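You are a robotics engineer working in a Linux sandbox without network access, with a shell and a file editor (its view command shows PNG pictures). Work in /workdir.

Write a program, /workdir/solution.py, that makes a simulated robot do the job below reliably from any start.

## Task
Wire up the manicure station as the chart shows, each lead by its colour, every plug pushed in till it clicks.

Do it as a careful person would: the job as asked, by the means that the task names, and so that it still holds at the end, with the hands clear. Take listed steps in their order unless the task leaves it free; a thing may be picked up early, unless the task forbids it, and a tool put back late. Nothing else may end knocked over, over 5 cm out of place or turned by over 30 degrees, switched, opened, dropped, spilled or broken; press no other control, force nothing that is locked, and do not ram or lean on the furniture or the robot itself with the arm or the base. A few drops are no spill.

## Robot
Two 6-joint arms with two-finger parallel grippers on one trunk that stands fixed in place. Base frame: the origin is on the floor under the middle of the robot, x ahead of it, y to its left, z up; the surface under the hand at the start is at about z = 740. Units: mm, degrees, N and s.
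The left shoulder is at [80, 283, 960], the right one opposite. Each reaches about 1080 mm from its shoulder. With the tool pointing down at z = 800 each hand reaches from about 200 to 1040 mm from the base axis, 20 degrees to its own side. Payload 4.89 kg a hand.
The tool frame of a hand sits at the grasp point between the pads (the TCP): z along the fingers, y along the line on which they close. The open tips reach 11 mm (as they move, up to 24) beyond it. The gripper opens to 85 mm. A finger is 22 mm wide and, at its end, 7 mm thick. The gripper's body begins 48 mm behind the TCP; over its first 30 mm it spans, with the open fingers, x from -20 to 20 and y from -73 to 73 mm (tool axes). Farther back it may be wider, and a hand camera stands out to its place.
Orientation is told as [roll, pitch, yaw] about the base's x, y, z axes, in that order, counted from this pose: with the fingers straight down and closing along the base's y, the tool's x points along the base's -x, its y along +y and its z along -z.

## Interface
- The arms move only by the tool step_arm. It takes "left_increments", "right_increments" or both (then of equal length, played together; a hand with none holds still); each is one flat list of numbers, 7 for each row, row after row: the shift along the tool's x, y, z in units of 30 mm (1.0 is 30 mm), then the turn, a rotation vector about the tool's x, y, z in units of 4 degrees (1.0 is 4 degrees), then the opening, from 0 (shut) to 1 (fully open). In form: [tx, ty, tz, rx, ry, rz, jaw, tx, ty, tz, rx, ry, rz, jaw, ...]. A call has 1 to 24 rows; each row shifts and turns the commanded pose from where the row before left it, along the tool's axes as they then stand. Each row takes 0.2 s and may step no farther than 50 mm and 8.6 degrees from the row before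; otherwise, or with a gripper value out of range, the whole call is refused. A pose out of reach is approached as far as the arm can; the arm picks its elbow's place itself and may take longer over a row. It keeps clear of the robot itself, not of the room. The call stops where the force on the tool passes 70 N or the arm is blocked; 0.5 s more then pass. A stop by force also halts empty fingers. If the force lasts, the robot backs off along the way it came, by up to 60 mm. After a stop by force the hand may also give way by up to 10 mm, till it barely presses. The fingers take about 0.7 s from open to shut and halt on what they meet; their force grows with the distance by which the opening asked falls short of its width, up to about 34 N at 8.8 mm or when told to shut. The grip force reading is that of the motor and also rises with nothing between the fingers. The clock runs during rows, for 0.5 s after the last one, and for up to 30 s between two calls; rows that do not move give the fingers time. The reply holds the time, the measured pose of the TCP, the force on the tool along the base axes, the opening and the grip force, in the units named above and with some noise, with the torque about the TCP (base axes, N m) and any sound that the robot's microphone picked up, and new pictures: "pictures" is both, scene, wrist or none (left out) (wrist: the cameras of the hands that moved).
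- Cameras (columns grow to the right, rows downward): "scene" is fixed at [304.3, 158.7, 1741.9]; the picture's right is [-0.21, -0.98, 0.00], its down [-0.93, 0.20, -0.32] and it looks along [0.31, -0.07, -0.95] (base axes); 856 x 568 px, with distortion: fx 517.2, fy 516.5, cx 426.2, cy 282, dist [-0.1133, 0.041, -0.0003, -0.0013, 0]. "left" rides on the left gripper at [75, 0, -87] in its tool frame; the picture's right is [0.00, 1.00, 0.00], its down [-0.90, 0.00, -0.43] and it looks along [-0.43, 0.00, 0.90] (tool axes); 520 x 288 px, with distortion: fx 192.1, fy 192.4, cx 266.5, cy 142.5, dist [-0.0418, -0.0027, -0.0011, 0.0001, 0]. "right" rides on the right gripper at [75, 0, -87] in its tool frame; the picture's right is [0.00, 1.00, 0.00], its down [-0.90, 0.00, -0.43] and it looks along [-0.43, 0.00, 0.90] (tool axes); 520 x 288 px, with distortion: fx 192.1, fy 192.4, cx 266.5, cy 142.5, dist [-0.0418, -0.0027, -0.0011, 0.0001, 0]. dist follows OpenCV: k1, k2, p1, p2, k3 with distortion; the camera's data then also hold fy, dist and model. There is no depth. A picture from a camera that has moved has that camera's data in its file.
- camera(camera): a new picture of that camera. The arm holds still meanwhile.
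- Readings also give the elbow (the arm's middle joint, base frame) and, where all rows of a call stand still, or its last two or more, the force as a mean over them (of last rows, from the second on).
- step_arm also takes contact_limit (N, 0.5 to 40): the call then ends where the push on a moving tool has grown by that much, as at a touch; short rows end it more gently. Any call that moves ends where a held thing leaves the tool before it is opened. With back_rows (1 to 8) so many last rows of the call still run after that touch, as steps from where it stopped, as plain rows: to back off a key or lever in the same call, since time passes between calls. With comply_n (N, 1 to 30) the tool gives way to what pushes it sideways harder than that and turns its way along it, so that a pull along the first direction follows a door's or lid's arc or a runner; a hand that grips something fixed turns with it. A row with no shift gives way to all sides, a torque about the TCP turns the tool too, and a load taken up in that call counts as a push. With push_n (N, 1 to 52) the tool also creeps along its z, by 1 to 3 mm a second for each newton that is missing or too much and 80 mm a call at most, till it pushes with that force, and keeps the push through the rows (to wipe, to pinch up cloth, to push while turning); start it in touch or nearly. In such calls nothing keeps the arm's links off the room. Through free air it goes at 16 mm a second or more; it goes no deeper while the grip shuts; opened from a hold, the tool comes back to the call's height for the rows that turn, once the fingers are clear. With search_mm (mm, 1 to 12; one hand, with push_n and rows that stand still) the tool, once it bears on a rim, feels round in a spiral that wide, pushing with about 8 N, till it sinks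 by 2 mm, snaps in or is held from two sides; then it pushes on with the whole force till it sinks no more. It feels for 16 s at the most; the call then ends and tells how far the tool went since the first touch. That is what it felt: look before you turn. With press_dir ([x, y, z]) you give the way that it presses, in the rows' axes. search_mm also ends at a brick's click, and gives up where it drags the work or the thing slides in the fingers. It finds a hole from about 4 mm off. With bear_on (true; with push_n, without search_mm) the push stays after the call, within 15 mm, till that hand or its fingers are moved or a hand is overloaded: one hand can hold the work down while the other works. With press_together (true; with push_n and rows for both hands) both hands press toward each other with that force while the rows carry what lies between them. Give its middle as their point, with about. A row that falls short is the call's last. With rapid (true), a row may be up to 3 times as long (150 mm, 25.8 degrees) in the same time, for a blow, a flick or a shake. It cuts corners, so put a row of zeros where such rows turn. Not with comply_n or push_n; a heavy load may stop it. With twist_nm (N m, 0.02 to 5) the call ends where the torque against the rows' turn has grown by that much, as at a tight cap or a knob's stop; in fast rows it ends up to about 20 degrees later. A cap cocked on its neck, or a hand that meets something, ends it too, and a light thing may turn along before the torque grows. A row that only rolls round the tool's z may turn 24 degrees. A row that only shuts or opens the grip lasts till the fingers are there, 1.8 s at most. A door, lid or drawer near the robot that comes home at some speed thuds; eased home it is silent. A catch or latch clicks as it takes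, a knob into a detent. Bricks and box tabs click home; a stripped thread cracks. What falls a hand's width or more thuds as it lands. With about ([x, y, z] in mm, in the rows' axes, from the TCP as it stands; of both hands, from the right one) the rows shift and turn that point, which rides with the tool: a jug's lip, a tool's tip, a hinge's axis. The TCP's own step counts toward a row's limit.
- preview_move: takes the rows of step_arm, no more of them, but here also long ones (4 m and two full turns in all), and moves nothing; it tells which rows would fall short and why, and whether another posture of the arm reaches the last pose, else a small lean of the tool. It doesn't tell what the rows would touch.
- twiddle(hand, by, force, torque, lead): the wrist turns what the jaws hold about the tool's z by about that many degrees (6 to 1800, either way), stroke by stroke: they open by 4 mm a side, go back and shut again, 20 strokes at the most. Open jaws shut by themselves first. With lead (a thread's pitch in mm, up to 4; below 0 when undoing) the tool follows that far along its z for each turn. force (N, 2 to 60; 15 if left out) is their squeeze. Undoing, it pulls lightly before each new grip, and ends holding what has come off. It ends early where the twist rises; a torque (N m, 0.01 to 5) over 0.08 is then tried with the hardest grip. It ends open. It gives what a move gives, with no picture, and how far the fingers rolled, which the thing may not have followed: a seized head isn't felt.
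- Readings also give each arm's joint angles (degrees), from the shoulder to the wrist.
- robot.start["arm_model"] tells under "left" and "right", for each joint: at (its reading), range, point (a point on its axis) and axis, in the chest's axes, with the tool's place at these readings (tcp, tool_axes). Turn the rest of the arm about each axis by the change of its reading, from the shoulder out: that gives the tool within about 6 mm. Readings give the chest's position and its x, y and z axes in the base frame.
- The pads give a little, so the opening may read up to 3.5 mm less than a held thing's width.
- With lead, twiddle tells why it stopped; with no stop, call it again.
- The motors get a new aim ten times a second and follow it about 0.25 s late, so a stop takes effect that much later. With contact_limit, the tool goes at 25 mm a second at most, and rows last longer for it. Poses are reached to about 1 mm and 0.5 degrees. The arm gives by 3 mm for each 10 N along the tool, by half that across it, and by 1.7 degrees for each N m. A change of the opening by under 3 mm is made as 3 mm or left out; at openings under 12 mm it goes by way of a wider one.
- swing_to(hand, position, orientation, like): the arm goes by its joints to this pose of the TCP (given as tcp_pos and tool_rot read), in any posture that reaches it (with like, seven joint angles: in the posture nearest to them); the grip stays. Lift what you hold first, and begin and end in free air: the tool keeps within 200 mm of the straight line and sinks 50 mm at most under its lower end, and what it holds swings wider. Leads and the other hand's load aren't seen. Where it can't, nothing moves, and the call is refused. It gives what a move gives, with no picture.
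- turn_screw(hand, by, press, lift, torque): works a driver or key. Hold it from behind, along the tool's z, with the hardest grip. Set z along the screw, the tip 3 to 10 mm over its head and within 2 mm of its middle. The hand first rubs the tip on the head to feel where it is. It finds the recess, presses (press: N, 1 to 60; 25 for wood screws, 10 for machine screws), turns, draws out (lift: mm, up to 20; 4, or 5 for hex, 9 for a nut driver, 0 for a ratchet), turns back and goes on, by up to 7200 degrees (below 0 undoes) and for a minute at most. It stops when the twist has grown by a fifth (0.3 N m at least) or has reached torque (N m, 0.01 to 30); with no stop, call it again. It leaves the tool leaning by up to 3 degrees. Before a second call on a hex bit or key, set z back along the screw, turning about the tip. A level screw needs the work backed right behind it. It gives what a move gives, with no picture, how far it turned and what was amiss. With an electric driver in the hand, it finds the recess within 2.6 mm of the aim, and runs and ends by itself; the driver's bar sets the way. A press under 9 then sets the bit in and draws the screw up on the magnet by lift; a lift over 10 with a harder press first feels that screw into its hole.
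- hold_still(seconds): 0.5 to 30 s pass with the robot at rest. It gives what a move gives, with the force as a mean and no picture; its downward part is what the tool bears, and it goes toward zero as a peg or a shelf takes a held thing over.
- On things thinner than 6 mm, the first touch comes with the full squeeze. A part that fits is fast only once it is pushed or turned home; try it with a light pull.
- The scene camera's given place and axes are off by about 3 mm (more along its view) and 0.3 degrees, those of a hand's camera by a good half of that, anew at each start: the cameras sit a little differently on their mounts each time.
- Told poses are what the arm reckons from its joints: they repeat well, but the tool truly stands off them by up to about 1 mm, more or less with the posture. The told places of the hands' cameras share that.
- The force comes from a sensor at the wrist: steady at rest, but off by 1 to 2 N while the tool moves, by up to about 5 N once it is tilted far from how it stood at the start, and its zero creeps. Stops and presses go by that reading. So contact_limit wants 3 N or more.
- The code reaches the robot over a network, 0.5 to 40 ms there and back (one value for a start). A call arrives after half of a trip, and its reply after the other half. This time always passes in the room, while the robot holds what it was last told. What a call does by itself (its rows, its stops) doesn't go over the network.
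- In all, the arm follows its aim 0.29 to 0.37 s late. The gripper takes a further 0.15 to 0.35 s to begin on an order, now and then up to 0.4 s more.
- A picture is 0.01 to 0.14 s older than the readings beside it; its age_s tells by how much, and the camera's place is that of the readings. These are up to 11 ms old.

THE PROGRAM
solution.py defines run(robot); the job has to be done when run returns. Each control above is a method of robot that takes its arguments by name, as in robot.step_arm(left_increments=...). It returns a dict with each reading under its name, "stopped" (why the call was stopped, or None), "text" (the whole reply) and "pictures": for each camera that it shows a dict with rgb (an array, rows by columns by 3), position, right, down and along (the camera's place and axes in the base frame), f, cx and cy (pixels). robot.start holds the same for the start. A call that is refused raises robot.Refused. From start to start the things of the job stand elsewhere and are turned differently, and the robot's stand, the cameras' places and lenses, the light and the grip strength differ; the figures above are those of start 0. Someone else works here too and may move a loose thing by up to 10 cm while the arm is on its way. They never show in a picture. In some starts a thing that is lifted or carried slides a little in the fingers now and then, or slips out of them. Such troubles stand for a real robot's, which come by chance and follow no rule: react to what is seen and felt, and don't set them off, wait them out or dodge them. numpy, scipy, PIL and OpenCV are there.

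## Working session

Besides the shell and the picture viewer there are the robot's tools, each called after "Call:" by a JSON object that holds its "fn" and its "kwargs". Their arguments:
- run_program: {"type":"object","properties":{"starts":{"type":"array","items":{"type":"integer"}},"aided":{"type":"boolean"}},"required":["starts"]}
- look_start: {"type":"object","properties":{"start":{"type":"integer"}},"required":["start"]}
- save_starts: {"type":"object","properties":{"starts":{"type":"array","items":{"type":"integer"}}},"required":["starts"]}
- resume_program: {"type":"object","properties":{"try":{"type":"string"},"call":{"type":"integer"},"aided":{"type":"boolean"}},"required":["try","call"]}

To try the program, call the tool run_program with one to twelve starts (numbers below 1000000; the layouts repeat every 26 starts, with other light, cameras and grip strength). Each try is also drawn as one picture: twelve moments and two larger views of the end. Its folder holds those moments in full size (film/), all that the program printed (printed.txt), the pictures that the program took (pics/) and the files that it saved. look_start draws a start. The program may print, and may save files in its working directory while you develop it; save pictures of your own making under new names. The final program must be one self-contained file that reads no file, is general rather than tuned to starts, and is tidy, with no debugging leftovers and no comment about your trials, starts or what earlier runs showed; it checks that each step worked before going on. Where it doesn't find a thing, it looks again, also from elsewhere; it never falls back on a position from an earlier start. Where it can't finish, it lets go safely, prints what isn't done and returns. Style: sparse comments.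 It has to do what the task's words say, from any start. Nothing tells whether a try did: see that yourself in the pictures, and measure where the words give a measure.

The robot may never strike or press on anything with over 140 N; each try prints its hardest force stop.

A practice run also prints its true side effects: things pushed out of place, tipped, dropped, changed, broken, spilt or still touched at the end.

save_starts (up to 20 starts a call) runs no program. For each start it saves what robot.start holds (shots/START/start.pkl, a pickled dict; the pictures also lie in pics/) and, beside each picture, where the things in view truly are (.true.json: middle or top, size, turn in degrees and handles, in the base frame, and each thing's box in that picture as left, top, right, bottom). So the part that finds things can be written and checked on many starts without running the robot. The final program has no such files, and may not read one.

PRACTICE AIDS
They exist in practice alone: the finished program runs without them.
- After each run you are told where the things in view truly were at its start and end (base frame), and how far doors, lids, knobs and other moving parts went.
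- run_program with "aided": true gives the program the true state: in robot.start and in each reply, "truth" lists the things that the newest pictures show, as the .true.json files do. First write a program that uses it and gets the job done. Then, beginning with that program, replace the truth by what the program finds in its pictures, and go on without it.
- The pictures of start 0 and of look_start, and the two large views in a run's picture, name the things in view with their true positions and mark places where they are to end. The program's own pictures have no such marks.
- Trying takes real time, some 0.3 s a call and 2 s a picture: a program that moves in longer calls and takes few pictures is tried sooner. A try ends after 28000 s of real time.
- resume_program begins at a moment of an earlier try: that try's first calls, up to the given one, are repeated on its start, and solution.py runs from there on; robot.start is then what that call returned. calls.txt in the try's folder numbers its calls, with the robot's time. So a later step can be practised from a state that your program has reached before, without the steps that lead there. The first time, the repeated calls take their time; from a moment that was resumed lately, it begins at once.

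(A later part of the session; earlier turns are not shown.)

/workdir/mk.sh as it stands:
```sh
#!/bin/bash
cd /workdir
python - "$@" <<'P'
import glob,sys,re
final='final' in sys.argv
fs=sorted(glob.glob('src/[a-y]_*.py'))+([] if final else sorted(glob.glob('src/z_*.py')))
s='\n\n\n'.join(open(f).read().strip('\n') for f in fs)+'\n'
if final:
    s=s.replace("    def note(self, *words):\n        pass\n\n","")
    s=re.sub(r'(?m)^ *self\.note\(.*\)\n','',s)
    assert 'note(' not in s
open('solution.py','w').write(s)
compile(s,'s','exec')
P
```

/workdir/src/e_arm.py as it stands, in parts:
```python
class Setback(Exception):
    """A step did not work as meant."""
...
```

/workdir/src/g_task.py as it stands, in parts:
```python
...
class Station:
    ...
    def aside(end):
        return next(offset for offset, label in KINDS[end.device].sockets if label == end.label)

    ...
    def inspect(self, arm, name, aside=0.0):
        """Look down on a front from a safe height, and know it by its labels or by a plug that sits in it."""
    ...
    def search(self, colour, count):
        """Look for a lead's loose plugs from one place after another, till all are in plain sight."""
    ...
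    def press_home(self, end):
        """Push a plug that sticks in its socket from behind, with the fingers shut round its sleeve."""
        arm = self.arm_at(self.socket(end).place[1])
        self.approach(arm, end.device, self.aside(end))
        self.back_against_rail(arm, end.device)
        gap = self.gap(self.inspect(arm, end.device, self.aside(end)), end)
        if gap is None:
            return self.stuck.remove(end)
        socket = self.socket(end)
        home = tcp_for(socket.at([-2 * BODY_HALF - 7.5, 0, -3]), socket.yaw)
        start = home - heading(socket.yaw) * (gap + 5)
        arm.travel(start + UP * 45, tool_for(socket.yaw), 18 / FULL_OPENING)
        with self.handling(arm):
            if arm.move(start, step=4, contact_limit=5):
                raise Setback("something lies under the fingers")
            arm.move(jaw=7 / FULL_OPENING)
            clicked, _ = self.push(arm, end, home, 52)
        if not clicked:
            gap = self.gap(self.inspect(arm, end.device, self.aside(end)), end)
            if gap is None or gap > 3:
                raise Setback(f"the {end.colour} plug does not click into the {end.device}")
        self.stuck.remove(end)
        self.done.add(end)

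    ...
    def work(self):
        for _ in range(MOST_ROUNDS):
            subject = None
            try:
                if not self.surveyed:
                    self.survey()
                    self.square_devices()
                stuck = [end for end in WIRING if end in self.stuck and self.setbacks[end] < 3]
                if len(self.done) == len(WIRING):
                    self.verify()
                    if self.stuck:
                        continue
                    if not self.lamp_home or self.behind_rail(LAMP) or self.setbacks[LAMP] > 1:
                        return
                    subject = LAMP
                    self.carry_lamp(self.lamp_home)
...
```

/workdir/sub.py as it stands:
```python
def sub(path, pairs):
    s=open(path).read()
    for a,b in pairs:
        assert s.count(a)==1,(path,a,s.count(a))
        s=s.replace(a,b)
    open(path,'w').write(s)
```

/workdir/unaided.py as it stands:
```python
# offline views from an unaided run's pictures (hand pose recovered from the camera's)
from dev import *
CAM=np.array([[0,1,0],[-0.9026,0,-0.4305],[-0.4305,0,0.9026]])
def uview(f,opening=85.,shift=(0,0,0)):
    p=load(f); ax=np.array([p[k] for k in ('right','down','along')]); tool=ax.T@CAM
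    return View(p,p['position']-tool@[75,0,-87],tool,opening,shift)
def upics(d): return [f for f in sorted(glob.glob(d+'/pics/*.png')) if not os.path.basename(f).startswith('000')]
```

View /workdir/v/a.png

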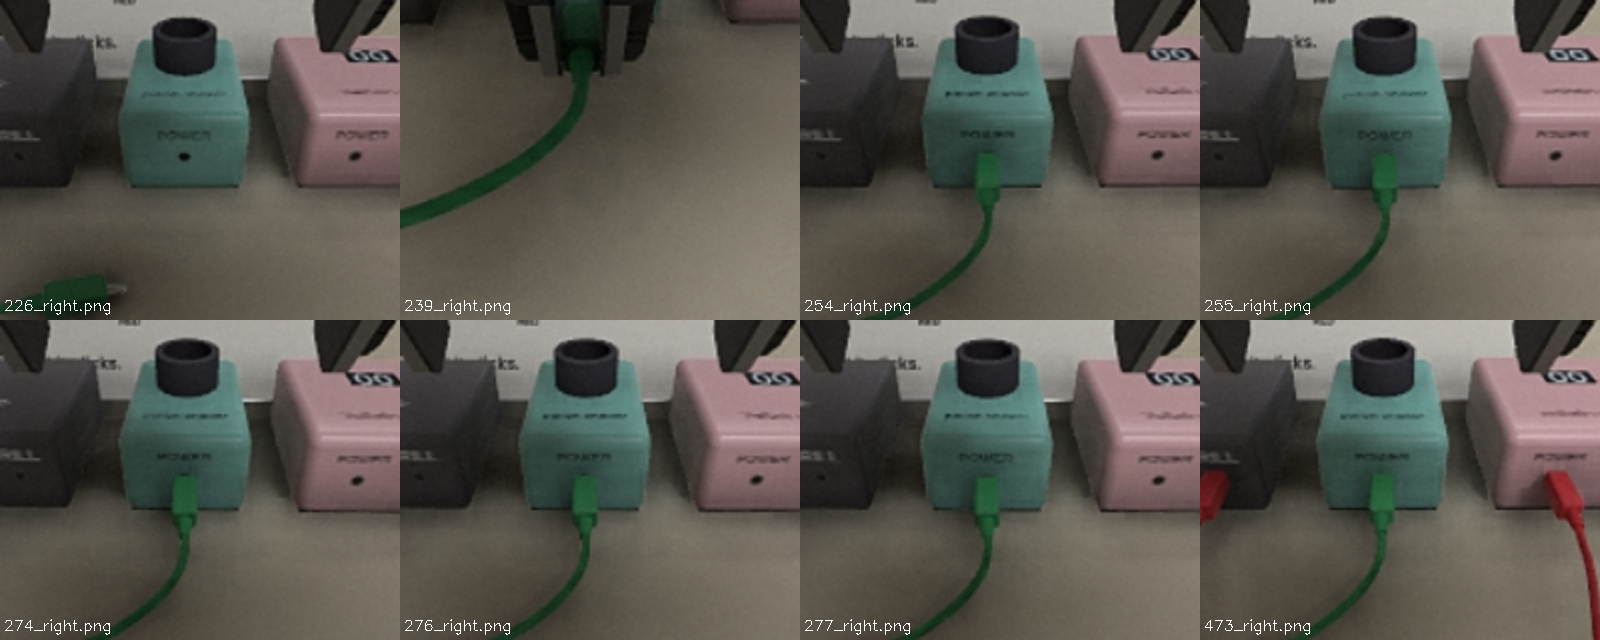

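```bash
cd /workdir && awk '/^\[200 /,/^\[226 /' runs/024_start137/log.txt | grep -E "push|heard|down|shut" | cut -c1-110; python - <<'P'
import glob,re,numpy as np
from collections import defaultdict
S=defaultdict(list); X=[]
for d in sorted(glob.glob('runs/01[568]_*')+glob.glob('runs/02[14]_*')):
    cur=[];job=None
    for l in open(d+'/log.txt'):
        m=re.search(r'job <.*> (\w+) (.*)',l)
        if m: job=m.groups(); cur=[]
        p=re.search(r'\] push \[(.*?)\] \[(.*?)\](.*)',l)
        if p:
            cur.append([*map(float,p[1].split()),*map(float,p[2].split())])
            if 'snap' in p[3]:
                c=np.array(cur); S[job[0]].append(-c[:,3].min()); X.append((round(-c[:,3].min()),d[5:],*job,len(c),c[np.argmin(c[:,3])])); cur=[]
np.set_printoptions(precision=1,suppress=True)
for k,v in S.items(): print(k,len(v),np.percentile(v,(0,10,50,90,99,100)))
for x in sorted(X,key=lambda x:-x[0])[:8]: print(*x)
P
awk '/job.*red/{c++} c==2' runs/015_start76/log.txt | grep -E "push|heard|gap|job" | head -24 | cut -c1-110; awk '$1>=212 && $1<=262' runs/023_start137/calls.txt | awk '{printf "%s:%s ",$1,$2}'
```

```text
[208 t313] down 30 [-0.1 -0.7 -0. ] [-0.2  0.8 -0.2]
[209 t314] shut 12.8
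[220 t330] push [-7.2 -0.1  0.6] [-5.2 -0.   1.7] 
[221 t331] push [-4.4  0.2  0.7] [-15.4   0.1   3.3] 
[222 t332] push [-3.4  0.4  0.9] [-21.9  -0.8   4.2] 
[223 t333] push [-2.9  0.3  1.1] [-28.9  -2.6   3.4] 
[224 t334] heard snap
[224 t334] push [0.1 0.4 0.7] [-27.   -0.7   2. ] snap
[240 t359] down 30 [-0.6 -0.3 -0.2] [0.9 0.6 0.7]
[241 t361] shut 12.8
[250 t375] push [-8.  -0.3  0.4] [-7.6 -0.2  1.2] 
[251 t376] push [-4.   0.   0.2] [-13.8  -0.    1.4] 
[252 t377] heard snap
[252 t377] push [-1.4 -0.1  0.4] [-16.8  -0.3   2.5] snap
[265 t398] down 30 [ 0.4 -0.1 -0.6] [1.2 0.7 1. ]
[266 t399] shut 13.3
[283 t422] down 30 [ 0.5  0.3 -0.3] [0.7 0.3 1.5]
[284 t423] shut 12.8
[293 t436] push [-7.8  0.5  0.1] [-7.1  0.3  2.7] 
[294 t438] push [-3.9  0.7  0.4] [-13.8  -1.3   3.5] 
[295 t439] heard snap
[295 t439] push [-1.6  0.6  0.3] [-14.2  -0.9   1.7] snap
[311 t462] down 30 [-0.3 -0.7 -0.9] [-0.6 -0.7 -0.5]
[312 t464] shut 12.8
[319 t475] push [-8.1  0.2  0.7] [-11.1   2.8   1.5] 
[320 t476] push [-5.1 -0.1  0.6] [-14.2   1.5   1.5] 
[321 t477] heard snap
[321 t477] push [-3.  -0.1  0.6] [-15.5   0.9   3. ] snap
[334 t495] down 30 [-0.1 -0.3 -0.1] [ 0.  -0.9  0.1]
[335 t496] shut 12.8
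[343 t509] push [-8.9 -0.2  0. ] [-9.3 -0.3  3.9] 
[344 t510] push [-5.9  0.3  0.6] [-19.7   1.5   4.1] 
[345 t512] heard snap
[345 t512] push [-1.9  0.1  0.6] [-15.5   1.8   3.1] snap
[360 t536] down 30 [0.1 0.2 0.4] [-0.2 -1.1 -0.1]
[361 t537] shut 13.3
[370 t551] push [-8.2 -0.2  0.1] [-9.   2.5  1.2] 
[371 t552] push [-5.7 -0.1  0.2] [-20.3   2.9   3.8] 
[372 t553] heard snap
[372 t553] push [-1.6  0.1  0.2] [-16.7   2.9   1.9] snap
[384 t571] down 30 [-0.1 -0.2  0.1] [-0.3 -0.6  0.6]
[385 t573] shut 13.3
[394 t586] push [-8.2 -0.5  0.3] [-7.4  0.1  1.7] 
[395 t588] push [-4.  -0.1  0.3] [-14.    0.3   2.5] 
[396 t589] heard snap
[396 t589] push [-1.9  0.   0.4] [-18.4   1.9   2.3] snap
blue 68 [ 7.5  9.4 14.8 21.9 25.8 26.8]
green 68 [ 7.1  8.7 12.9 20.1 30.6 34.2]
red 68 [ 8.4 10.  16.1 20.5 39.3 43.3]
purple 67 [ 7.7  9.7 15.2 20.9 30.2 43.1]
yellow 67 [ 7.6  9.3 13.6 18.9 22.3 22.7]
43 015_start76 red power hub DRILL 9 [ -2.5   0.1   1.2 -43.3   3.7   3.2]
43 018_start53 purple power hub LAMP 10 [ -3.9  -0.2   1.7 -43.1   1.9   4.8]
37 015_start70 red power hub DRILL 7 [ -2.3   1.4   0.  -37.3  -2.9   3.2]
34 016_start85 green polish shaker POWER 7 [ -1.1   0.6   0.4 -34.2  -1.9   2.7]
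29 024_start137 green polish shaker POWER 5 [ -2.9   0.3   1.1 -28.9  -2.6   3.4]
28 015_start56 red power hub DRILL 5 [ -1.4   1.2   0.9 -28.1  -0.4   1.7]
27 016_start93 blue foot pedal SIGNAL 7 [-11.1   2.5   0.4 -26.8   4.1   4.1]
25 015_start63 blue foot pedal SIGNAL 7 [ -1.8   0.2   0.6 -25.3  -0.4   1.8]
[263 t414] job <788.3,134.1 77.2 s0.75> red power hub DRILL
[282 t442] push [-8.2 -0.1  0.6] [-6.9  2.6  2.1] 
[283 t443] push [-5.5 -0.1  1.1] [-21.8   3.5   5.8] 
[284 t444] push [-5.  -0.1  1.2] [-28.1   4.    5.3] 
[285 t445] push [-4.5 -0.   1.4] [-33.2   3.7   4.2] 
[286 t446] push [-2.7  0.1  1.2] [-35.4   2.9   3.7] 
[287 t447] push [-2.5  0.1  1.2] [-43.3   3.7   3.2] 
[295 t460] gap red power hub DRILL 2.2 0.98
[300 t469] push [-2.   1.3 -1.1] [-11.6  -0.4  -0.4] 
[301 t470] push [-1.5  1.3 -2.7] [-17.3  -0.2   0. ] 
[302 t471] heard snap
[302 t471] push [ 0.1  1.5 -3.1] [-17.3  -1.3  -1.8] snap
[309 t483] job <792.3,290.0 -1.6 s0.78> purple power hub LAMP
[326 t507] push [-7.6 -0.7 -0.3] [-4.8 -0.8  1.8] 
[327 t508] heard snap
[327 t508] push [-2.2 -0.8  0. ] [-10.2   1.    1.7] snap
[333 t516] job <804.5,371.5 50.0 s0.74> purple curing lamp POWER
[350 t541] push [-8.2 -0.2  0.1] [-7.  -0.9  1. ] 
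[351 t542] push [-2.9 -0.2  0.2] [-14.    0.1   3.4] 
[352 t544] heard snap
[352 t544] push [-1.3 -0.   0.2] [-15.2   1.1   0.5] snap
[359 t554] job <803.3,458.2 3.9 s0.73> yellow power hub LIGHT
[377 t583] push [-7.1 -0.2  0. ] [-5.7  1.7  1. ] 
[378 t585] heard snap
212:335.8 213:337.6 214:338.6 215:339.8 216:341.5 217:342.7 218:343.9 219:345.7 220:348.7 221:349.9 222:351.2 223:352.6 224:353.6 225:354.7 226:355.7 227:356.7 228:357.8 229:358.8 230:359.8 231:360.7 232:362.3 233:363.4 234:364.6 235:366.4 236:367.7 237:368.9 238:370.1 239:371.9 240:374.9 241:376.2 242:377.4 243:378.8 244:379.9 245:380.9 246:381.9 247:383.0 248:384.0 249:385.0 250:386.1 251:386.9 252:388.6 253:389.6 254:390.8 255:392.9 256:395.2 257:396.3 258:399.1 259:400.3 260:403.1 261:404.9 262:405.8 
```

```bash
cd /workdir && python - <<'P'
from sub import sub
sub('src/g_task.py',[
('''            gap = self.gap(self.inspect(arm, end.device, self.aside(end)), end)
            if gap is None or gap > 3:
                raise Setback(f"the {end.colour} plug does not click''','''            # A jammed plug looks almost like a latched one, so a silent plug counts as home only after three presses.
            gap = self.gap(self.inspect(arm, end.device, self.aside(end)), end)
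            if gap is None or gap > 3 or self.setbacks[end] < 2:
                raise Setback(f"the {end.colour} plug does not click'''),
("end in self.stuck and self.setbacks[end] < 3]","end in self.stuck and self.setbacks[end] < 5]"),
])
P
python - <<'P'
from unaided import *
for s in (141,142):
    fs=upics(f'runs/023_start{s}')
    print(s,' '.join(f"{os.path.basename(f)[:5]}({v.tcp[0]:.0f},{v.tcp[1]:.0f},{v.tcp[2]-740:.0f})" for f in fs[6:-6] for v in [uview(f)]))
P
```

```text
141 007_l(715,278,140) 015_l(737,273,140) 024_l(738,281,140) 033_l(741,283,139) 035_l(739,283,140) 039_r(714,-8,139) 053_r(739,-21,137) 054_r(740,-20,139) 058_r(733,-157,139) 067_r(739,-169,139) 078_r(741,-172,139) 082_r(737,-296,138) 092_r(741,-288,139) 096_r(718,-424,138) 105_r(741,-422,138) 109_l(587,224,221) 109_r(588,-217,220) 112_r(608,-5,189) 114_l(516,-6,152) 116_l(519,-7,149) 139_l(589,222,220) 139_r(587,-217,220) 142_r(607,33,190) 143_r(608,32,189) 145_r(607,-14,149) 154_l(588,222,220) 154_r(588,-218,220) 157_r(608,34,189) 159_l(585,22,149) 181_l(588,223,220) 181_r(588,-218,219) 183_r(608,-380,189) 185_r(740,-425,139) 187_r(699,-391,106) 195_r(725,-425,50) 212_r(608,-380,189) 214_r(740,-317,139) 215_r(662,-321,106) 225_r(725,-317,49) 240_l(587,222,221) 240_r(588,-219,220) 242_r(609,-212,189) 243_r(608,-210,188) 245_r(741,-38,139) 246_r(702,-170,106) 255_r(745,-38,49) 267_r(608,-210,188) 269_r(740,-170,139) 270_r(710,-233,106) 280_r(745,-170,49) 291_l(588,223,221) 291_r(589,-217,219) 294_l(608,72,191) 296_r(740,-261,139) 297_r(669,29,107) 307_r(745,-260,50) 319_r(608,-10,188) 321_r(741,-77,139) 322_r(681,32,106) 333_r(745,-79,50) 346_l(587,222,221) 346_r(587,-218,219) 348_l(607,213,191) 350_l(739,3,140) 351_l(676,174,108) 361_l(747,4,51) 373_l(609,213,190) 375_l(740,145,140) 376_l(685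,231,108) 387_l(744,145,51) 399_l(589,224,219) 399_r(587,-217,219) 401_l(608,372,190) 403_l(741,44,139) 404_l(685,339,106) 414_l(746,43,50) 425_l(609,293,190) 427_l(740,262,139) 435_l(740,285,139) 436_l(685,314,107) 447_l(746,268,50) 459_l(742,269,140) 460_l(739,267,140)
142 007_l(729,396,140) 016_l(741,359,140) 020_r(723,-59,139) 030_r(740,-88,139) 041_r(742,-92,139) 045_r(730,-202,139) 056_r(742,-210,139) 060_r(722,-332,139) 070_r(742,-331,139) 072_l(590,329,219) 072_r(590,-111,219) 075_l(610,177,189) 077_l(571,175,149) 097_l(590,329,219) 097_r(593,-112,219) 100_l(610,281,190) 103_l(637,217,149) 111_l(588,330,219) 111_r(593,-112,219) 114_l(608,260,189) 115_l(610,258,190) 117_l(606,236,151) 137_l(589,329,219) 137_r(594,-112,218) 140_l(608,94,189) 141_l(610,94,190) 143_l(574,110,150) 163_l(589,329,219) 163_r(594,-112,218) 166_r(613,-281,188) 167_r(610,-279,189) 169_r(741,-332,139) 170_r(689,-300,106) 179_r(726,-333,50) 193_r(611,-280,189) 194_r(610,-279,189) 196_r(742,-237,139) 197_r(662,-227,107) 206_r(725,-238,50) 221_l(589,328,218) 221_r(589,-111,219) 223_r(609,-70,189) 226_r(740,69,139) 227_r(654,-33,107) 236_r(744,68,49) 251_r(610,-69,189) 254_r(741,-90,139) 255_r(673,-93,107) 265_r(746,-90,50) 277_l(589,328,219) 277_r(589,-110,219) 279_l(609,178,189) 280_l(610,179,190) 283_r(741,-182,140) 284_r(683,143,106) 292_r(746,-182,50) 304_l(609,69,189) 306_l(740,28,139) 307_l(676,112,107) 318_l(746,29,50) 329_l(591,329,220) 329_r(590,-110,219) 331_l(610,331,190) 333_l(741,110,140) 334_l(688,302,108) 344_l(746,110,51) 354_l(611,330,190) 355_l(609,329,190) 357_l(740,243,140) 358_l(680,348,108) 368_l(744,244,51) 380_l(589,330,219) 380_r(589,-109,220) 383_l(608,476,188) 384_l(609,475,190) 386_l(742,150,139) 387_l(684,443,107) 395_l(746,150,50) 410_l(610,399,190) 412_l(741,344,140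) 413_l(682,414,107) 423_l(746,345,50) 435_l(741,345,140)
```

```bash
cd /workdir && ls src && ./mk.sh final && wc -l solution.py && awk 'length>120' solution.py | head && diff solution.py final_v2.py
```

```text
a_geom.py
b_devices.py
c_faces.py
d_plugs.py
e_arm.py
f_grips.py
g_task.py
z_debug.py
1337 solution.py
1272d1271
<             # A jammed plug looks almost like a latched one, so a silent plug counts as home only after three presses.
1274c1273
<             if gap is None or gap > 3 or self.setbacks[end] < 2:
---
>             if gap is None or gap > 3:
1299c1298
<                 stuck = [end for end in WIRING if end in self.stuck and self.setbacks[end] < 5]
---
>                 stuck = [end for end in WIRING if end in self.stuck and self.setbacks[end] < 3]
```

```bash
cd /workdir && cp solution.py final_v3.py && sed -n 640,1337p solution.py
```

```text
SHUT_REACH = 24.0
CABLE_LENGTH = 380.0
TABLE_DEPTH = 305.0
BODY_WIDTHS = (10.5, 14.5)
CABLE_WIDTHS = (0.5, 9.0)


def tool_for(yaw, tilt=TILT):
    return orientation(0, -tilt, yaw)


def level_tool(yaw, dip):
    """The fingers point ahead, dipping a little, and close from above and below."""
    return orientation(90 - dip, 0, yaw - 90)


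def tcp_for(body, yaw):
    """Where the TCP stands while the tips hold a level plug whose body's middle is here."""
    lean = np.radians(TILT)
    beyond = SHUT_REACH - (PLUG_HALF - TIP_GAP - PAD_HALF * np.sin(lean)) / np.cos(lean)
    return body - GRIP_BACK * heading(yaw) - beyond * tool_for(yaw)[:, 2]


def hand_fits(devices, tcp, tool, opening):
    """Whether fingers, body and camera of a hand in this pose keep clear of the devices."""
    half = opening / 2
    parts = np.vstack([corners((-11, 11), np.outer((-1, 1), (half, half + 8)).ravel(), SHUT_REACH),
                       corners((-12, 12), (-half - 16, 0, half + 16), (12, -12)),
                       corners((-20, 20), (-half - 45, 0, half + 45), (-30, -60)),
                       corners((-45, 0, 45), (-45, 0, 45), (-80, -130, -180, -230)),
                       corners((55, 100), (-25, 0, 25), (-65, -110))])
    for name, pose in devices.items():
        kind = KINDS[name]
        ahead, aside, up = pose.local(tcp + parts @ tool.T).T
        inside = (ahead > -3) & (np.abs(aside) < kind.width / 2 + 3) & (up < kind.height + 3)
        if name == "ring light":
            inside |= (ahead > -5) & (np.abs(aside) < 70) & (up > 110) & (up < 255)
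        if name == "polish shaker":
            inside |= (ahead > 20) & (np.abs(aside) < 30) & (up < 88)
        if (inside & (ahead < DEPTH + 3)).any():
            return False
    return True


@dataclass
class Grip:
    tcp: np.ndarray
    yaw: float
    tilt: float
    opening: float
    widths: tuple

    @property
    def tool(self):
        return tool_for(self.yaw, self.tilt)

    def fits(self, devices):
        return all(hand_fits(devices, self.tcp + UP * height, self.tool, self.opening) for height in (0, 30, 60))


class Clutter:
    """How far the other cables keep from each spot round a plug. Those that hang on a device are "fixed"."""
    SPAN = np.arange(-260, 261, 2.0)

    def __init__(self, view, colour, plug, seated, front, steps):
        self.plug, self.pin, self.front = plug, PINS[colour], front
        self.trace = trace_cable(view, colour, plug, steps)
        own = np.zeros(view.grey.shape, np.uint8)
        cv2.fillConvexPoly(own, cv2.convexHull(view.project(plug.at(BODY * 1.15)).round().astype(np.int32)), 1)
        line = view.project([plug.place] + [pose.place for pose in self.trace]).round().astype(np.int32)
        scale = view.focal[0] / np.linalg.norm(plug.place - view.position)
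        cv2.polylines(own, [line], False, 1, max(1, round(7 * scale)))
        own = ndimage.binary_dilation(own, iterations=2)
        plane = lattice(plug.place[0] + self.SPAN, plug.place[1] + self.SPAN, TABLE)[:, :, 0]
        taken = np.array([view.sample(view.clear, plane) < 0.5] * 2)
        # A cable sags from its socket to the table, so near the devices it may be at any height.
        ceiling = np.interp(front - plane[..., 0], (80, 170), (31, 15))
        for other, image in view.leads.items():
            fixed = other in seated
            parts, _ = ndimage.label((image * view.clear > 0.33) & ~(own & (other == colour)))
            cables = ((np.bincount(parts.ravel()) > 8)[parts] & (parts > 0)).astype(np.float32)
            for height in range(2, 31 if fixed else 7, 2):
                taken[:1 + fixed] |= (view.sample(cables, plane + UP * height) > 0.4) & (height < ceiling)
        self.distances = [(2 * ndimage.distance_transform_edt(~cells)).astype(np.float32) for cells in taken]

    def room(self, points, fixed=False):
        cells = (np.asarray(points)[..., :2] - self.plug.place[:2] - self.SPAN[0]) / 2
        return read_pixels(self.distances[fixed], cells[..., ::-1])

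    def lifts_clear(self):
        """Whether the plug can be lifted without taking another cable up with it."""
        along = self.plug.at(corners(np.arange(-45, BODY_HALF + self.pin + 2, 2), 0, 0))
        return self.room(along, fixed=True).min() > 5 and self.room(along[14:]).min() > 2

    def body_grip(self, devices):
        for opening in (30, 21):
            grip = Grip(tcp_for(self.plug.place, self.plug.yaw), self.plug.yaw, TILT, opening, BODY_WIDTHS)
            under = self.plug.at(corners(np.arange(-17, 11, 2), np.linspace(-1, 1, 21) * (opening / 2 + 7), 0))
            if self.room(under).min() > 1.5 and self.room(under, fixed=True).min() > 3 and grip.fits(devices):
                return grip
        return None

    def cable_grips(self, devices):
        """Each with the cable's pose there, its length up to the middle of the plug, and a cost."""
        for i, pose in enumerate(self.trace[1:], 1):
            yaw = pose.yaw if abs(pose.yaw) < 95 else wrap(pose.yaw + 180)
            # A loop that juts out over the table's edge droops.
            tips = TABLE + np.interp(self.front - pose.place[0] - TABLE_DEPTH, (0, 1, 30, 70), (0.6, -4, -6, -15))
            grip = Grip(np.array([*pose.place[:2], tips + SHUT_REACH]), yaw, 0, 15, CABLE_WIDTHS)
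            under = pose.at(corners(np.arange(-12, 13, 3), np.arange(-15, 16, 3), 0))
            margin = self.room(under, fixed=True).min()
            if pose.score > 0.3 and margin > 3 and grip.fits(devices):
                yield grip, pose, BODY_HALF + 16 + 6 * i, 3 * max(10 - margin, 0) + 70 * (self.room(under).min() < 1.5)

    def landing_cost(self, body, axis):
        """How awkward it would be to take the plug if its body lay here and pointed along this axis."""
        def lack(room, offsets, fixed=False):
            return np.maximum(room - np.min([self.room(body + offset * axis, fixed) for offset in offsets], 0), 0)

        turned = np.degrees(np.arccos(np.clip(axis[:, 0], -1, 1)))
        before = self.front - body[:, 0]
        moved = np.linalg.norm((body - self.plug.place)[:, :2], axis=1)
        return (5 * lack(34, (-14, -2, 10)) + 3 * lack(14, (BODY_HALF + self.pin,))
                + 4 * lack(16, (-30, -42, -54), fixed=True)
                + 0.3 * turned + 2 * np.maximum(turned - 70, 0) + 3 * np.maximum(25 - moved, 0)
                + 4 * np.maximum(40 + self.pin + 0.6 * turned - before, 0) + 4 * np.maximum(before - 255, 0))


def plan_draw(clutter, body_grip, devices, anchor, shunned):
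    """Where to take a lead and where to let it go, so that its plug slides to a bare place."""
    ways = np.array([heading(yaw) for yaw in range(0, 360, 12)])
    flat = np.array([1, 1, 0])
    holds = list(clutter.cable_grips(devices)) + [(body_grip, clutter.plug, 0, 0)] * (body_grip is not None)
    plans = []
    for grip, pose, length, effort in holds:
        effort += 0.25 * length + 2 * max(length - 185, 0)
        effort += 60 * sum(np.linalg.norm(place - grip.tcp) < 15 for place in shunned)
        body, axis = clutter.plug.place * flat, np.tile(heading(pose.yaw), (len(ways), 1))
        free, snagged = np.ones(len(ways), bool), np.zeros(len(ways), bool)
        berth = min(20, clutter.room(pose.place[None], fixed=True)[0] - 1)
        for pull in range(6, 200, 6):
            hand = pose.place * flat + pull * ways
            distance = np.linalg.norm(body - hand, axis=1, keepdims=True) + 1e-6
            if length:
                axis = (body - hand) / distance
            body = hand + axis * np.minimum(distance, 0.97 * length)
            free &= (clutter.room(hand, fixed=True) > berth) & (distance[:, 0] > 0.7 * length)
            free &= (hand[:, 0] > clutter.front - TABLE_DEPTH + 35) & (hand[:, 0] < clutter.front - 45)
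            if anchor is not None:
                free &= np.linalg.norm((hand - anchor) * flat, axis=1) < CABLE_LENGTH + 20 - length
            snagged |= (clutter.room(body - BODY_HALF * axis, fixed=True) < 3) & (body[:, 0] < clutter.front - 110)
            costs = effort + 0.15 * pull + 50 * snagged + clutter.landing_cost(body, axis)
            turns = wrap(np.degrees(np.arctan2(axis[:, 1], axis[:, 0])) - pose.yaw)
            plans += [(costs[k], grip, pull * ways[k], turns[k]) for k in np.flatnonzero(free)]
    for _, grip, shift, turn in sorted(plans, key=lambda plan: plan[0]):
        yaw = grip.yaw if grip is body_grip else np.clip(grip.yaw + turn, -95, 95)
        release = replace(grip, tcp=grip.tcp + shift, yaw=yaw)
        if release.fits(devices):
            return grip, release
    return None


End = namedtuple("End", "colour device label")
# The chart, in the order of work; each lead's left socket comes first.
WIRING = [End("blue", "drill unit", "PEDAL"), End("blue", "foot pedal", "SIGNAL"),
          End("green", "power hub", "SHAKER"), End("green", "polish shaker", "POWER"),
          End("red", "power hub", "DRILL"), End("red", "drill unit", "POWER"),
          End("yellow", "ring light", "POWER"), End("yellow", "power hub", "LIGHT"),
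          End("purple", "curing lamp", "POWER"), End("purple", "power hub", "LAMP")]
# Where each lead waits, measured leftward from the hub, so that none that is wired before it comes to lie on it
LANES = {"purple": (315, 465), "yellow": (165, 315), "red": (15, 165), "blue": (-490, -250), "green": (-250, 15)}
# How far before the devices and to the left of a lead a hand goes to look for its plugs
LOOKOUTS = ((190, 0), (190, 140), (190, -140), (250, 280), (250, -280), (260, 0), (130, 70), (130, -70))
LAMP = "curing lamp"
ROOF = np.array([8.0, 16.0, 66.0])
ROOF_WIDTHS = (17, 28)
ROOF_OPENING = 36.0
STIFFNESS = 3.3
CARRY_Z = TABLE + 60
MOST_ROUNDS = 60
MOST_SETBACKS = 16


class Station:
    def __init__(self, robot):
        self.robot = robot
        self.left, self.right = self.arms = Arm(robot, "left"), Arm(robot, "right")
        self.devices = {}
        self.surveyed = False
        self.rail = None
        self.done = set()
        self.stuck = set()
        self.awkward = set()
        self.setbacks = Counter()
        self.shunned = []
        self.whereabouts = {}
        self.relaid = Counter()
        self.lamp_home = None

    @property
    def seated(self):
        return self.done | self.stuck

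    def filled(self, name):
        return [end.label for end in self.seated if end.device == name]

    def socket(self, end):
        return Pose(self.devices[end.device].at([0, self.aside(end), SOCKET_Z - TABLE]), self.devices[end.device].yaw)

    @staticmethod
    def aside(end):
        return next(offset for offset, label in KINDS[end.device].sockets if label == end.label)

    def anchor(self, colour):
        return next((self.socket(end).place for end in self.seated if end.colour == colour), None)

    def arm_at(self, y):
        return self.left if y > 40 else self.right

    def look_with_both(self, x, left_y, right_y):
        for arm in self.arms:
            arm.jaw = 1.0
        goals = {arm: (np.array([x, y, 960.0]), tool_for(0, 10)) for arm, y in zip(self.arms, (left_y, right_y))}
        if drive(goals, rest=1, pictures="wrist"):
            raise Setback("the arms were stopped on the way to their lookout")
        return [arm.view() for arm in self.arms]

    def survey(self):
        x = (600, 660, 560)[sum(self.setbacks.values()) % 3]
        shots = [(arm, arm.picture, arm.tcp, arm.tool, arm.opening)
                 for left_y, right_y in ((420, -60), (260, -220), (100, -380))
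                 for arm, _ in zip(self.arms, self.look_with_both(x, left_y, right_y))]
        for arm in self.arms:
            arm.shift = camera_shift([View(*shot) for owner, *shot in shots if owner is arm])
        views = [View(*shot, arm.shift) for arm, *shot in shots]
        found = find_devices(views)
        if len(found) < len(KINDS):
            raise Setback("not in sight: " + ", ".join(name for name in KINDS if name not in found))
        for name, pose in found.items():
            fitted = fit_front(views, KINDS[name], self.filled(name), pose, reach=12)
            self.devices[name] = fitted if fitted.score > 0.4 else pose
        backs = [pose.place[0] + KINDS[name].width / 4 * abs(heading(pose.yaw)[1])
                 for name, pose in self.devices.items()]
        self.rail = self.rail or max(back for back in backs if back < np.median(backs) + 45) - 1
        self.surveyed = True

    def take_over(self, arm, place, tool):
        """Bring one open hand here while the other makes room."""
        other = self.right if arm is self.left else self.left
        arm.jaw = 1.0
        parked = np.array([540.0, 470.0 * other.outward, 1000.0])
        if drive({arm: (place, tool), other: (parked, tool_for(0, 10))}):
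            raise Setback("the arms were stopped on their way")

    def before(self, name, back, aside, up):
        """A pose to look at a front from; behind the rail, that is through the gap beside the ring light."""
        pose = self.devices[name]
        place = pose.at([-back, aside, up])
        if name == LAMP and self.behind_rail(name):
            return np.array([place[0], self.devices["ring light"].place[1] + 160, place[2]]), tool_for(-25, 30)
        return np.array([min(place[0], self.rail - back + 5), *place[1:]]), tool_for(pose.yaw, 30)

    def inspect(self, arm, name, aside=0.0):
        """Look down on a front from a safe height, and know it by its labels or by a plug that sits in it."""
        view = arm.look(*self.before(name, 60, aside, 140), jaw=1)
        reach = 24 if self.behind_rail(name) else 16
        fitted = fit_front([view], KINDS[name], self.filled(name), self.devices[name], reach)
        if fitted.score > 0.55:
            self.devices[name] = fitted
        elif all(self.gap(view, end) is None for end in self.seated if end.device == name):
            self.surveyed = False
            raise Setback(f"the {name} is not where it was")
        return view

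    def approach(self, arm, name, aside=0.0):
        self.take_over(arm, *self.before(name, 90, aside, 180))
        return self.inspect(arm, name, aside)

    def behind_rail(self, name):
        return self.devices[name].place[0] > self.rail + 60

    def is_backed(self, name):
        pose = self.devices[name]
        return self.behind_rail(name) or (abs(pose.yaw) < 1.6 and pose.place[0] > self.rail - 3)

    def back_against_rail(self, arm, name):
        """Push a device home with the shut fingers, so that it cannot give way to a plug."""
        middle = -32 if name == LAMP else 0
        height = 47 if self.filled(name) else 25
        tool = tool_for(0)
        nose = tool @ [-PAD_HALF, 0, SHUT_REACH]
        for attempt in range(3):
            if self.is_backed(name):
                return
            pose = self.devices[name]
            aside = middle or np.sign(pose.yaw) * KINDS[name].width / 4 * (attempt > 0)
            start = pose.at([0, aside, height]) - nose
            settled = Pose(np.array([self.rail, pose.at([100, 0, 0])[1], TABLE]), 0.0)
< truncated lines 299-414 >
...oose {ends[0].colour} plug is in sight")
        if len(plugs) == 1:
            return plugs[0], min(ends, key=lambda end: np.linalg.norm(self.socket(end).place - plugs[0].place))
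        leftward = sum(heading(plug.yaw + 90) for plug in plugs) + [0, 0.3, 0]
        plugs = sorted(plugs, key=lambda plug: -plug.at([-30, 0, 0]) @ leftward)
        outward = [side * (self.socket(end).place[1] - plug.place[1]) for side, plug, end in zip((1, -1), plugs, ends)]
        return plugs[np.argmax(outward)], ends[np.argmax(outward)]

    def examine(self, arm, colour, plug):
        """Look at a plug from close by, following it if it has moved."""
        for _ in range(3):
            yaw = np.clip(plug.yaw, -60, 60)
            place = tcp_for(plug.place, yaw) + UP * 80 - heading(yaw) * 10
            while not hand_fits(self.devices, place, tool_for(yaw), 60):
                place = place + [-10, 0, 0]
            view = arm.look(place, tool_for(yaw), jaw=0.7)
            near = self.plugs_in([view], colour, *(plug.place[:2, None] + [-130, 130]))
            seen = min(near, key=lambda other: np.linalg.norm(other.place - plug.place), default=None)
            if seen is None or np.linalg.norm(seen.place - plug.place) > 40:
                break
            if np.linalg.norm(seen.place - plug.place) < 15 and abs(np.clip(seen.yaw, -60, 60) - yaw) < 25:
                return view, seen
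            plug = seen
        raise Setback(f"the {colour} plug is not where it was")

    def clutter(self, view, colour, plug, steps):
        return Clutter(view, colour, plug, {end.colour for end in self.seated}, self.rail, steps)

    def take(self, arm, grip):
        """Lower the fingers round a lead and shut them; returns how much higher than meant they stand."""
        arm.travel(grip.tcp + UP * 55, grip.tool, grip.opening / FULL_OPENING)
        arm.settle(grip.tcp + UP * 18)
        stopped = arm.move(arm.aim - UP * 18, step=3, contact_limit=5)
        raised = arm.tcp[2] - grip.tcp[2]
        if stopped and min(raised, arm.tcp[2] - TABLE - SHUT_REACH) > 3:
            raise Setback("something lies under the fingers")
        arm.move(jaw=0)
        if not arm.holds(*grip.widths):
            raise Setback("the fingers missed the lead")
        return raised

    def stray_lead(self):
        """A wholly loose lead that lies outside its lane, if there is one; those with an empty lane come first."""
        hub = self.devices["power hub"].place[1]
        views = self.look_with_both(self.rail - 210, hub + 240, hub - 200)
        plane = lattice(self.rail + np.arange(-310, -10, 2), hub + np.arange(-680, 610, 2), CABLE_Z)[:, :, 0]
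        spreads = {colour: plane[plan_map(views, [view.leads[colour] for view in views], plane) > 0.45, 1] - hub
                   for colour in LANES}
        strays = {}
        for colour, lane in LANES.items():
            right, left = np.percentile(spreads[colour] if len(spreads[colour]) > 50 else lane, (3, 97))
            self.whereabouts[colour] = hub + (left + right) / 2
            if self.anchor(colour) is None and self.relaid[colour] < 3 and not lane[0] < right < left < lane[1]:
                others = np.concatenate([spread for other, spread in spreads.items() if other != colour])
                strays[colour] = np.sum(np.abs(others - np.mean(lane)) < 55) // 30
        return min(strays, key=strays.get, default=None)

    def middle_grip(self, view, colour, plugs):
        choices = []
        for plug in plugs:
            clutter = self.clutter(view, colour, fit_plug(view, colour, plug), 40)
            for grip, _, length, cost in clutter.cable_grips(self.devices):
                tried = sum(np.linalg.norm(place - grip.tcp) < 12 for place in self.shunned)
                if length > CABLE_LENGTH / 2 - 30:
                    choices.append((cost + abs(length - CABLE_LENGTH / 2 - 24) + 40 * tried, grip))
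        if not choices:
            raise Setback(f"there is no room to take the {colour} lead")
        return min(choices, key=lambda choice: choice[0])[1]

    def relay(self, colour):
        """Lift a lead by its middle till it hangs free, and lay it in its lane with the plugs toward the devices."""
        self.relaid[colour] += 1
        plugs = self.search(colour, 2)
        if not plugs:
            raise Setback(f"no {colour} plug is in sight")
        between = np.mean([plug.place for plug in plugs], 0)
        middle = np.mean([plug.at([-110, 0, 0]) for plug in plugs], 0)
        lane = self.devices["power hub"].place[1] + np.mean(LANES[colour])
        arm = self.arm_at((middle[1] + lane) / 2)
        self.take_over(arm, np.array([min(middle[0], self.rail - 150), middle[1], TABLE + 150]), tool_for(0, 0))
        grip = self.middle_grip(arm.look(), colour, plugs)
        self.shunned.append(grip.tcp)
        across = tool_for(np.copysign(90, grip.yaw), 0)
        ground = np.array([self.rail - 80, lane, TABLE + SHUT_REACH])
        between = np.array([min(between[0], self.rail - 100), between[1], ground[2]])
        with self.handling(arm):
            self.take(arm, grip)
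            for share, height in ((0.25, 120), (1, 270)):
                arm.travel(grip.tcp + share * (between - grip.tcp) + UP * height, step=20)
            arm.travel(ground + [-20, 0, 270], across, step=20, rest=5)
            for back, height in ((0, 225), (50, 185), (110, 125), (160, 60), (200, 4)):
                arm.travel(ground + [-back, 0, height], step=12)

    def draw_out(self, arm, end, plug, body_grip):
        """Slide a crowded plug over the table to a bare place."""
        aside = (0, -90, 90)[self.setbacks[end.colour] % 3]
        view = arm.look(np.array([self.rail - 200, plug.place[1] + aside, TABLE + 130]), tool_for(0, 0), jaw=1)
        clutter = self.clutter(view, end.colour, plug, 40)
        plan = plan_draw(clutter, body_grip, self.devices, self.anchor(end.colour), self.shunned)
        if plan is None:
            raise Setback(f"there is no room to take the {end.colour} lead")
        grip, release = plan
        self.shunned.append(grip.tcp)
        with self.handling(arm):
            self.take(arm, grip)
            arm.move(arm.aim + UP * 5)
            if arm.move(release.tcp + UP * 5, release.tool, step=5, contact_limit=3.5):
                arm.move(arm.aim + (grip.tcp - arm.aim) * 8 / np.linalg.norm(grip.tcp - arm.aim))
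                raise Setback(f"the {end.colour} lead is caught")
            self.lay_down(arm)

    def carry(self, arm, end, plug):
        socket, pin = self.socket(end), PINS[end.colour]
        body = np.array([*plug.place[:2], CARRY_Z])
        arm.travel(tcp_for(body, plug.yaw), step=15)
        body[0] = min(body[0], self.rail - BODY_HALF - pin - (22 if abs(plug.yaw) < 50 else 110))
        arm.travel(tcp_for(body, plug.yaw), step=15)
        if abs(plug.yaw) >= 50:
            arm.travel(tcp_for(body, 0), tool_for(0))
        above = socket.at([-BODY_HALF - pin - 22, 0, CARRY_Z - SOCKET_Z])
        arm.travel(tcp_for(above, socket.yaw), tool_for(socket.yaw), step=20)

    def push(self, arm, end, home, most):
        """Push a plug on in short steps, then ease off; tells if it clicked, and how far short of home it came."""
        axis = heading(self.socket(end).yaw)
        arm.move(rest=2)
        zero, arm.heard = arm.force, ""
        step = axis * 9
        for _ in range(24):
            stopped = arm.move(arm.aim + step, step=2.5)
            load = arm.force - zero
            push, short = -load @ axis, (home - arm.tcp) @ axis
            if "snap" in arm.heard or stopped or push > most or short < -12:
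                break
            step = axis * np.clip((home - arm.aim) @ axis, 2.5, 9 if push < 10 else 4) + 0.15 * (load + push * axis)
        arm.move(arm.aim - axis * max(push - 2, 0) / STIFFNESS)
        return "snap" in arm.heard, short

    def plug_in(self, arm, end, plug, grip):
        socket, pin = self.socket(end), PINS[end.colour]
        axis = heading(socket.yaw)
        with self.handling(arm):
            raised = self.take(arm, grip)
            self.carry(arm, end, plug)
            home = tcp_for(socket.at([-BODY_HALF, 0, raised]), socket.yaw)
            view = arm.look(home - axis * (pin + 22), step=5, contact_limit=8)
            meant = Pose(arm.tcp - tcp_for(UP * raised, socket.yaw), socket.yaw)
            if not arm.holds(*BODY_WIDTHS) or match_held_plug(view, end.colour, meant) < 0.6:
                raise Setback(f"the {end.colour} plug has slid in the fingers")
            for lift in (0, -3, 3):
                arm.settle(home + UP * lift - axis * (pin + 5))
                clicked, short = self.push(arm, end, home + UP * lift, 38)
                if clicked or -12 < short < pin - 3.5:
                    (self.done if clicked else self.stuck).add(end)
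                    return
                arm.move(home + UP * lift - axis * (pin + 5), step=4)
            arm.move(arm.aim - axis * 25)
            raise Setback(f"the {end.colour} plug missed the {end.device}'s socket")

    def lay_down(self, arm):
        if arm.jaw == 0 and arm.holds(0.5, 19):
            arm.move(np.array([*arm.aim[:2], TABLE + SHUT_REACH + 3]), step=5, contact_limit=6)

    @contextmanager
    def handling(self, arm):
        """Whatever happens within, the hand lets go and comes up afterwards; after a setback it first puts down."""
        try:
            yield
        except Setback:
            self.lay_down(arm)
            raise
        finally:
            arm.move(jaw=min(arm.opening + 11, 30) / FULL_OPENING if arm.jaw < 0.1 else arm.jaw)
            arm.move(arm.aim + UP * 30, step=15)
            arm.move(np.array([min(arm.aim[0], self.rail - 70), arm.aim[1], max(arm.aim[2], TABLE + 150)]), step=30)

    def connect(self, plug, end):
        arm = self.arm_at((plug.place[1] + 2 * self.socket(end).place[1]) / 3)
        self.approach(arm, end.device, self.aside(end))
        self.back_against_rail(arm, end.device)
        view, plug = self.examine(arm, end.colour, plug)
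        clutter = self.clutter(view, end.colour, plug, 12)
        grip = clutter.body_grip(self.devices)
        if grip and clutter.lifts_clear() and end not in self.awkward:
            self.awkward.add(end)
            self.plug_in(arm, end, plug, grip)
        else:
            grip = None if end in self.awkward else grip
            self.awkward.discard(end)
            self.draw_out(arm, end, plug, grip)

    def gap(self, view, end):
        """How far a plug stands out of its socket; None if there is none in it."""
        gap, aside, match = fit_seated_plug(view, end.colour, self.socket(end))
        if match < 0.6 or abs(aside) > 12:
            return None
        if abs(aside) > 3:
            # The plug marks its socket better than a faint label does.
            self.devices[end.device].place = self.devices[end.device].at([0, aside, 0])
        return gap

    def press_home(self, end):
        """Push a plug that sticks in its socket from behind, with the fingers shut round its sleeve."""
        arm = self.arm_at(self.socket(end).place[1])
        self.approach(arm, end.device, self.aside(end))
        self.back_against_rail(arm, end.device)
        gap = self.gap(self.inspect(arm, end.device, self.aside(end)), end)
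        if gap is None:
            return self.stuck.remove(end)
        socket = self.socket(end)
        home = tcp_for(socket.at([-2 * BODY_HALF - 7.5, 0, -3]), socket.yaw)
        start = home - heading(socket.yaw) * (gap + 5)
        arm.travel(start + UP * 45, tool_for(socket.yaw), 18 / FULL_OPENING)
        with self.handling(arm):
            if arm.move(start, step=4, contact_limit=5):
                raise Setback("something lies under the fingers")
            arm.move(jaw=7 / FULL_OPENING)
            clicked, _ = self.push(arm, end, home, 52)
        if not clicked:
            # A jammed plug looks almost like a latched one, so a silent plug counts as home only after three presses.
            gap = self.gap(self.inspect(arm, end.device, self.aside(end)), end)
            if gap is None or gap > 3 or self.setbacks[end] < 2:
                raise Setback(f"the {end.colour} plug does not click into the {end.device}")
        self.stuck.remove(end)
        self.done.add(end)

    def verify(self):
        """Look at every socket once more, and take those off the list whose plug has come out."""
        for name in KINDS:
            ends = [end for end in WIRING if end.device == name]
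            middle = np.mean([self.aside(end) for end in ends])
            view = self.approach(self.arm_at(self.devices[name].place[1]), name, middle)
            for end in ends:
                gap = self.gap(view, end)
                if gap is None or gap > (8 if self.behind_rail(name) else 5):
                    self.done.remove(end)
                    self.stuck.add(end)
                    self.surveyed &= not self.behind_rail(name)

    def work(self):
        for _ in range(MOST_ROUNDS):
            subject = None
            try:
                if not self.surveyed:
                    self.survey()
                    self.square_devices()
                stuck = [end for end in WIRING if end in self.stuck and self.setbacks[end] < 5]
                if len(self.done) == len(WIRING):
                    self.verify()
                    if self.stuck:
                        continue
                    if not self.lamp_home or self.behind_rail(LAMP) or self.setbacks[LAMP] > 1:
                        return
                    subject = LAMP
                    self.carry_lamp(self.lamp_home)
                elif stuck:
                    subject = stuck[0]
                    self.press_home(subject)
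                elif len(self.seated) < len(WIRING):
                    ends = self.next_ends()
                    subject = ends[0].colour
                    if len(ends) == 2 and (stray := self.stray_lead()):
                        subject = None
                        self.relay(stray)
                        continue
                    plug, end = self.choose(ends)
                    self.connect(plug, end)
                else:
                    return
            except (Setback, ValueError, cv2.error) as setback:
                print("Setback:", setback)
                self.setbacks[subject] += 1
                if sum(self.setbacks.values()) >= MOST_SETBACKS:
                    return


def run(robot):
    station = Station(robot)
    station.work()
    drive({arm: (np.array([540.0, 300.0 * arm.outward, 1000.0]), tool_for(0, 10)) for arm in station.arms})
    for end in WIRING:
        if end not in station.done:
            print(f"Not done: the {end.colour} lead to {end.label} on the {end.device}")
    if station.lamp_home and not station.behind_rail(LAMP):
        print("Not done: putting the curing lamp back behind the rail")
```

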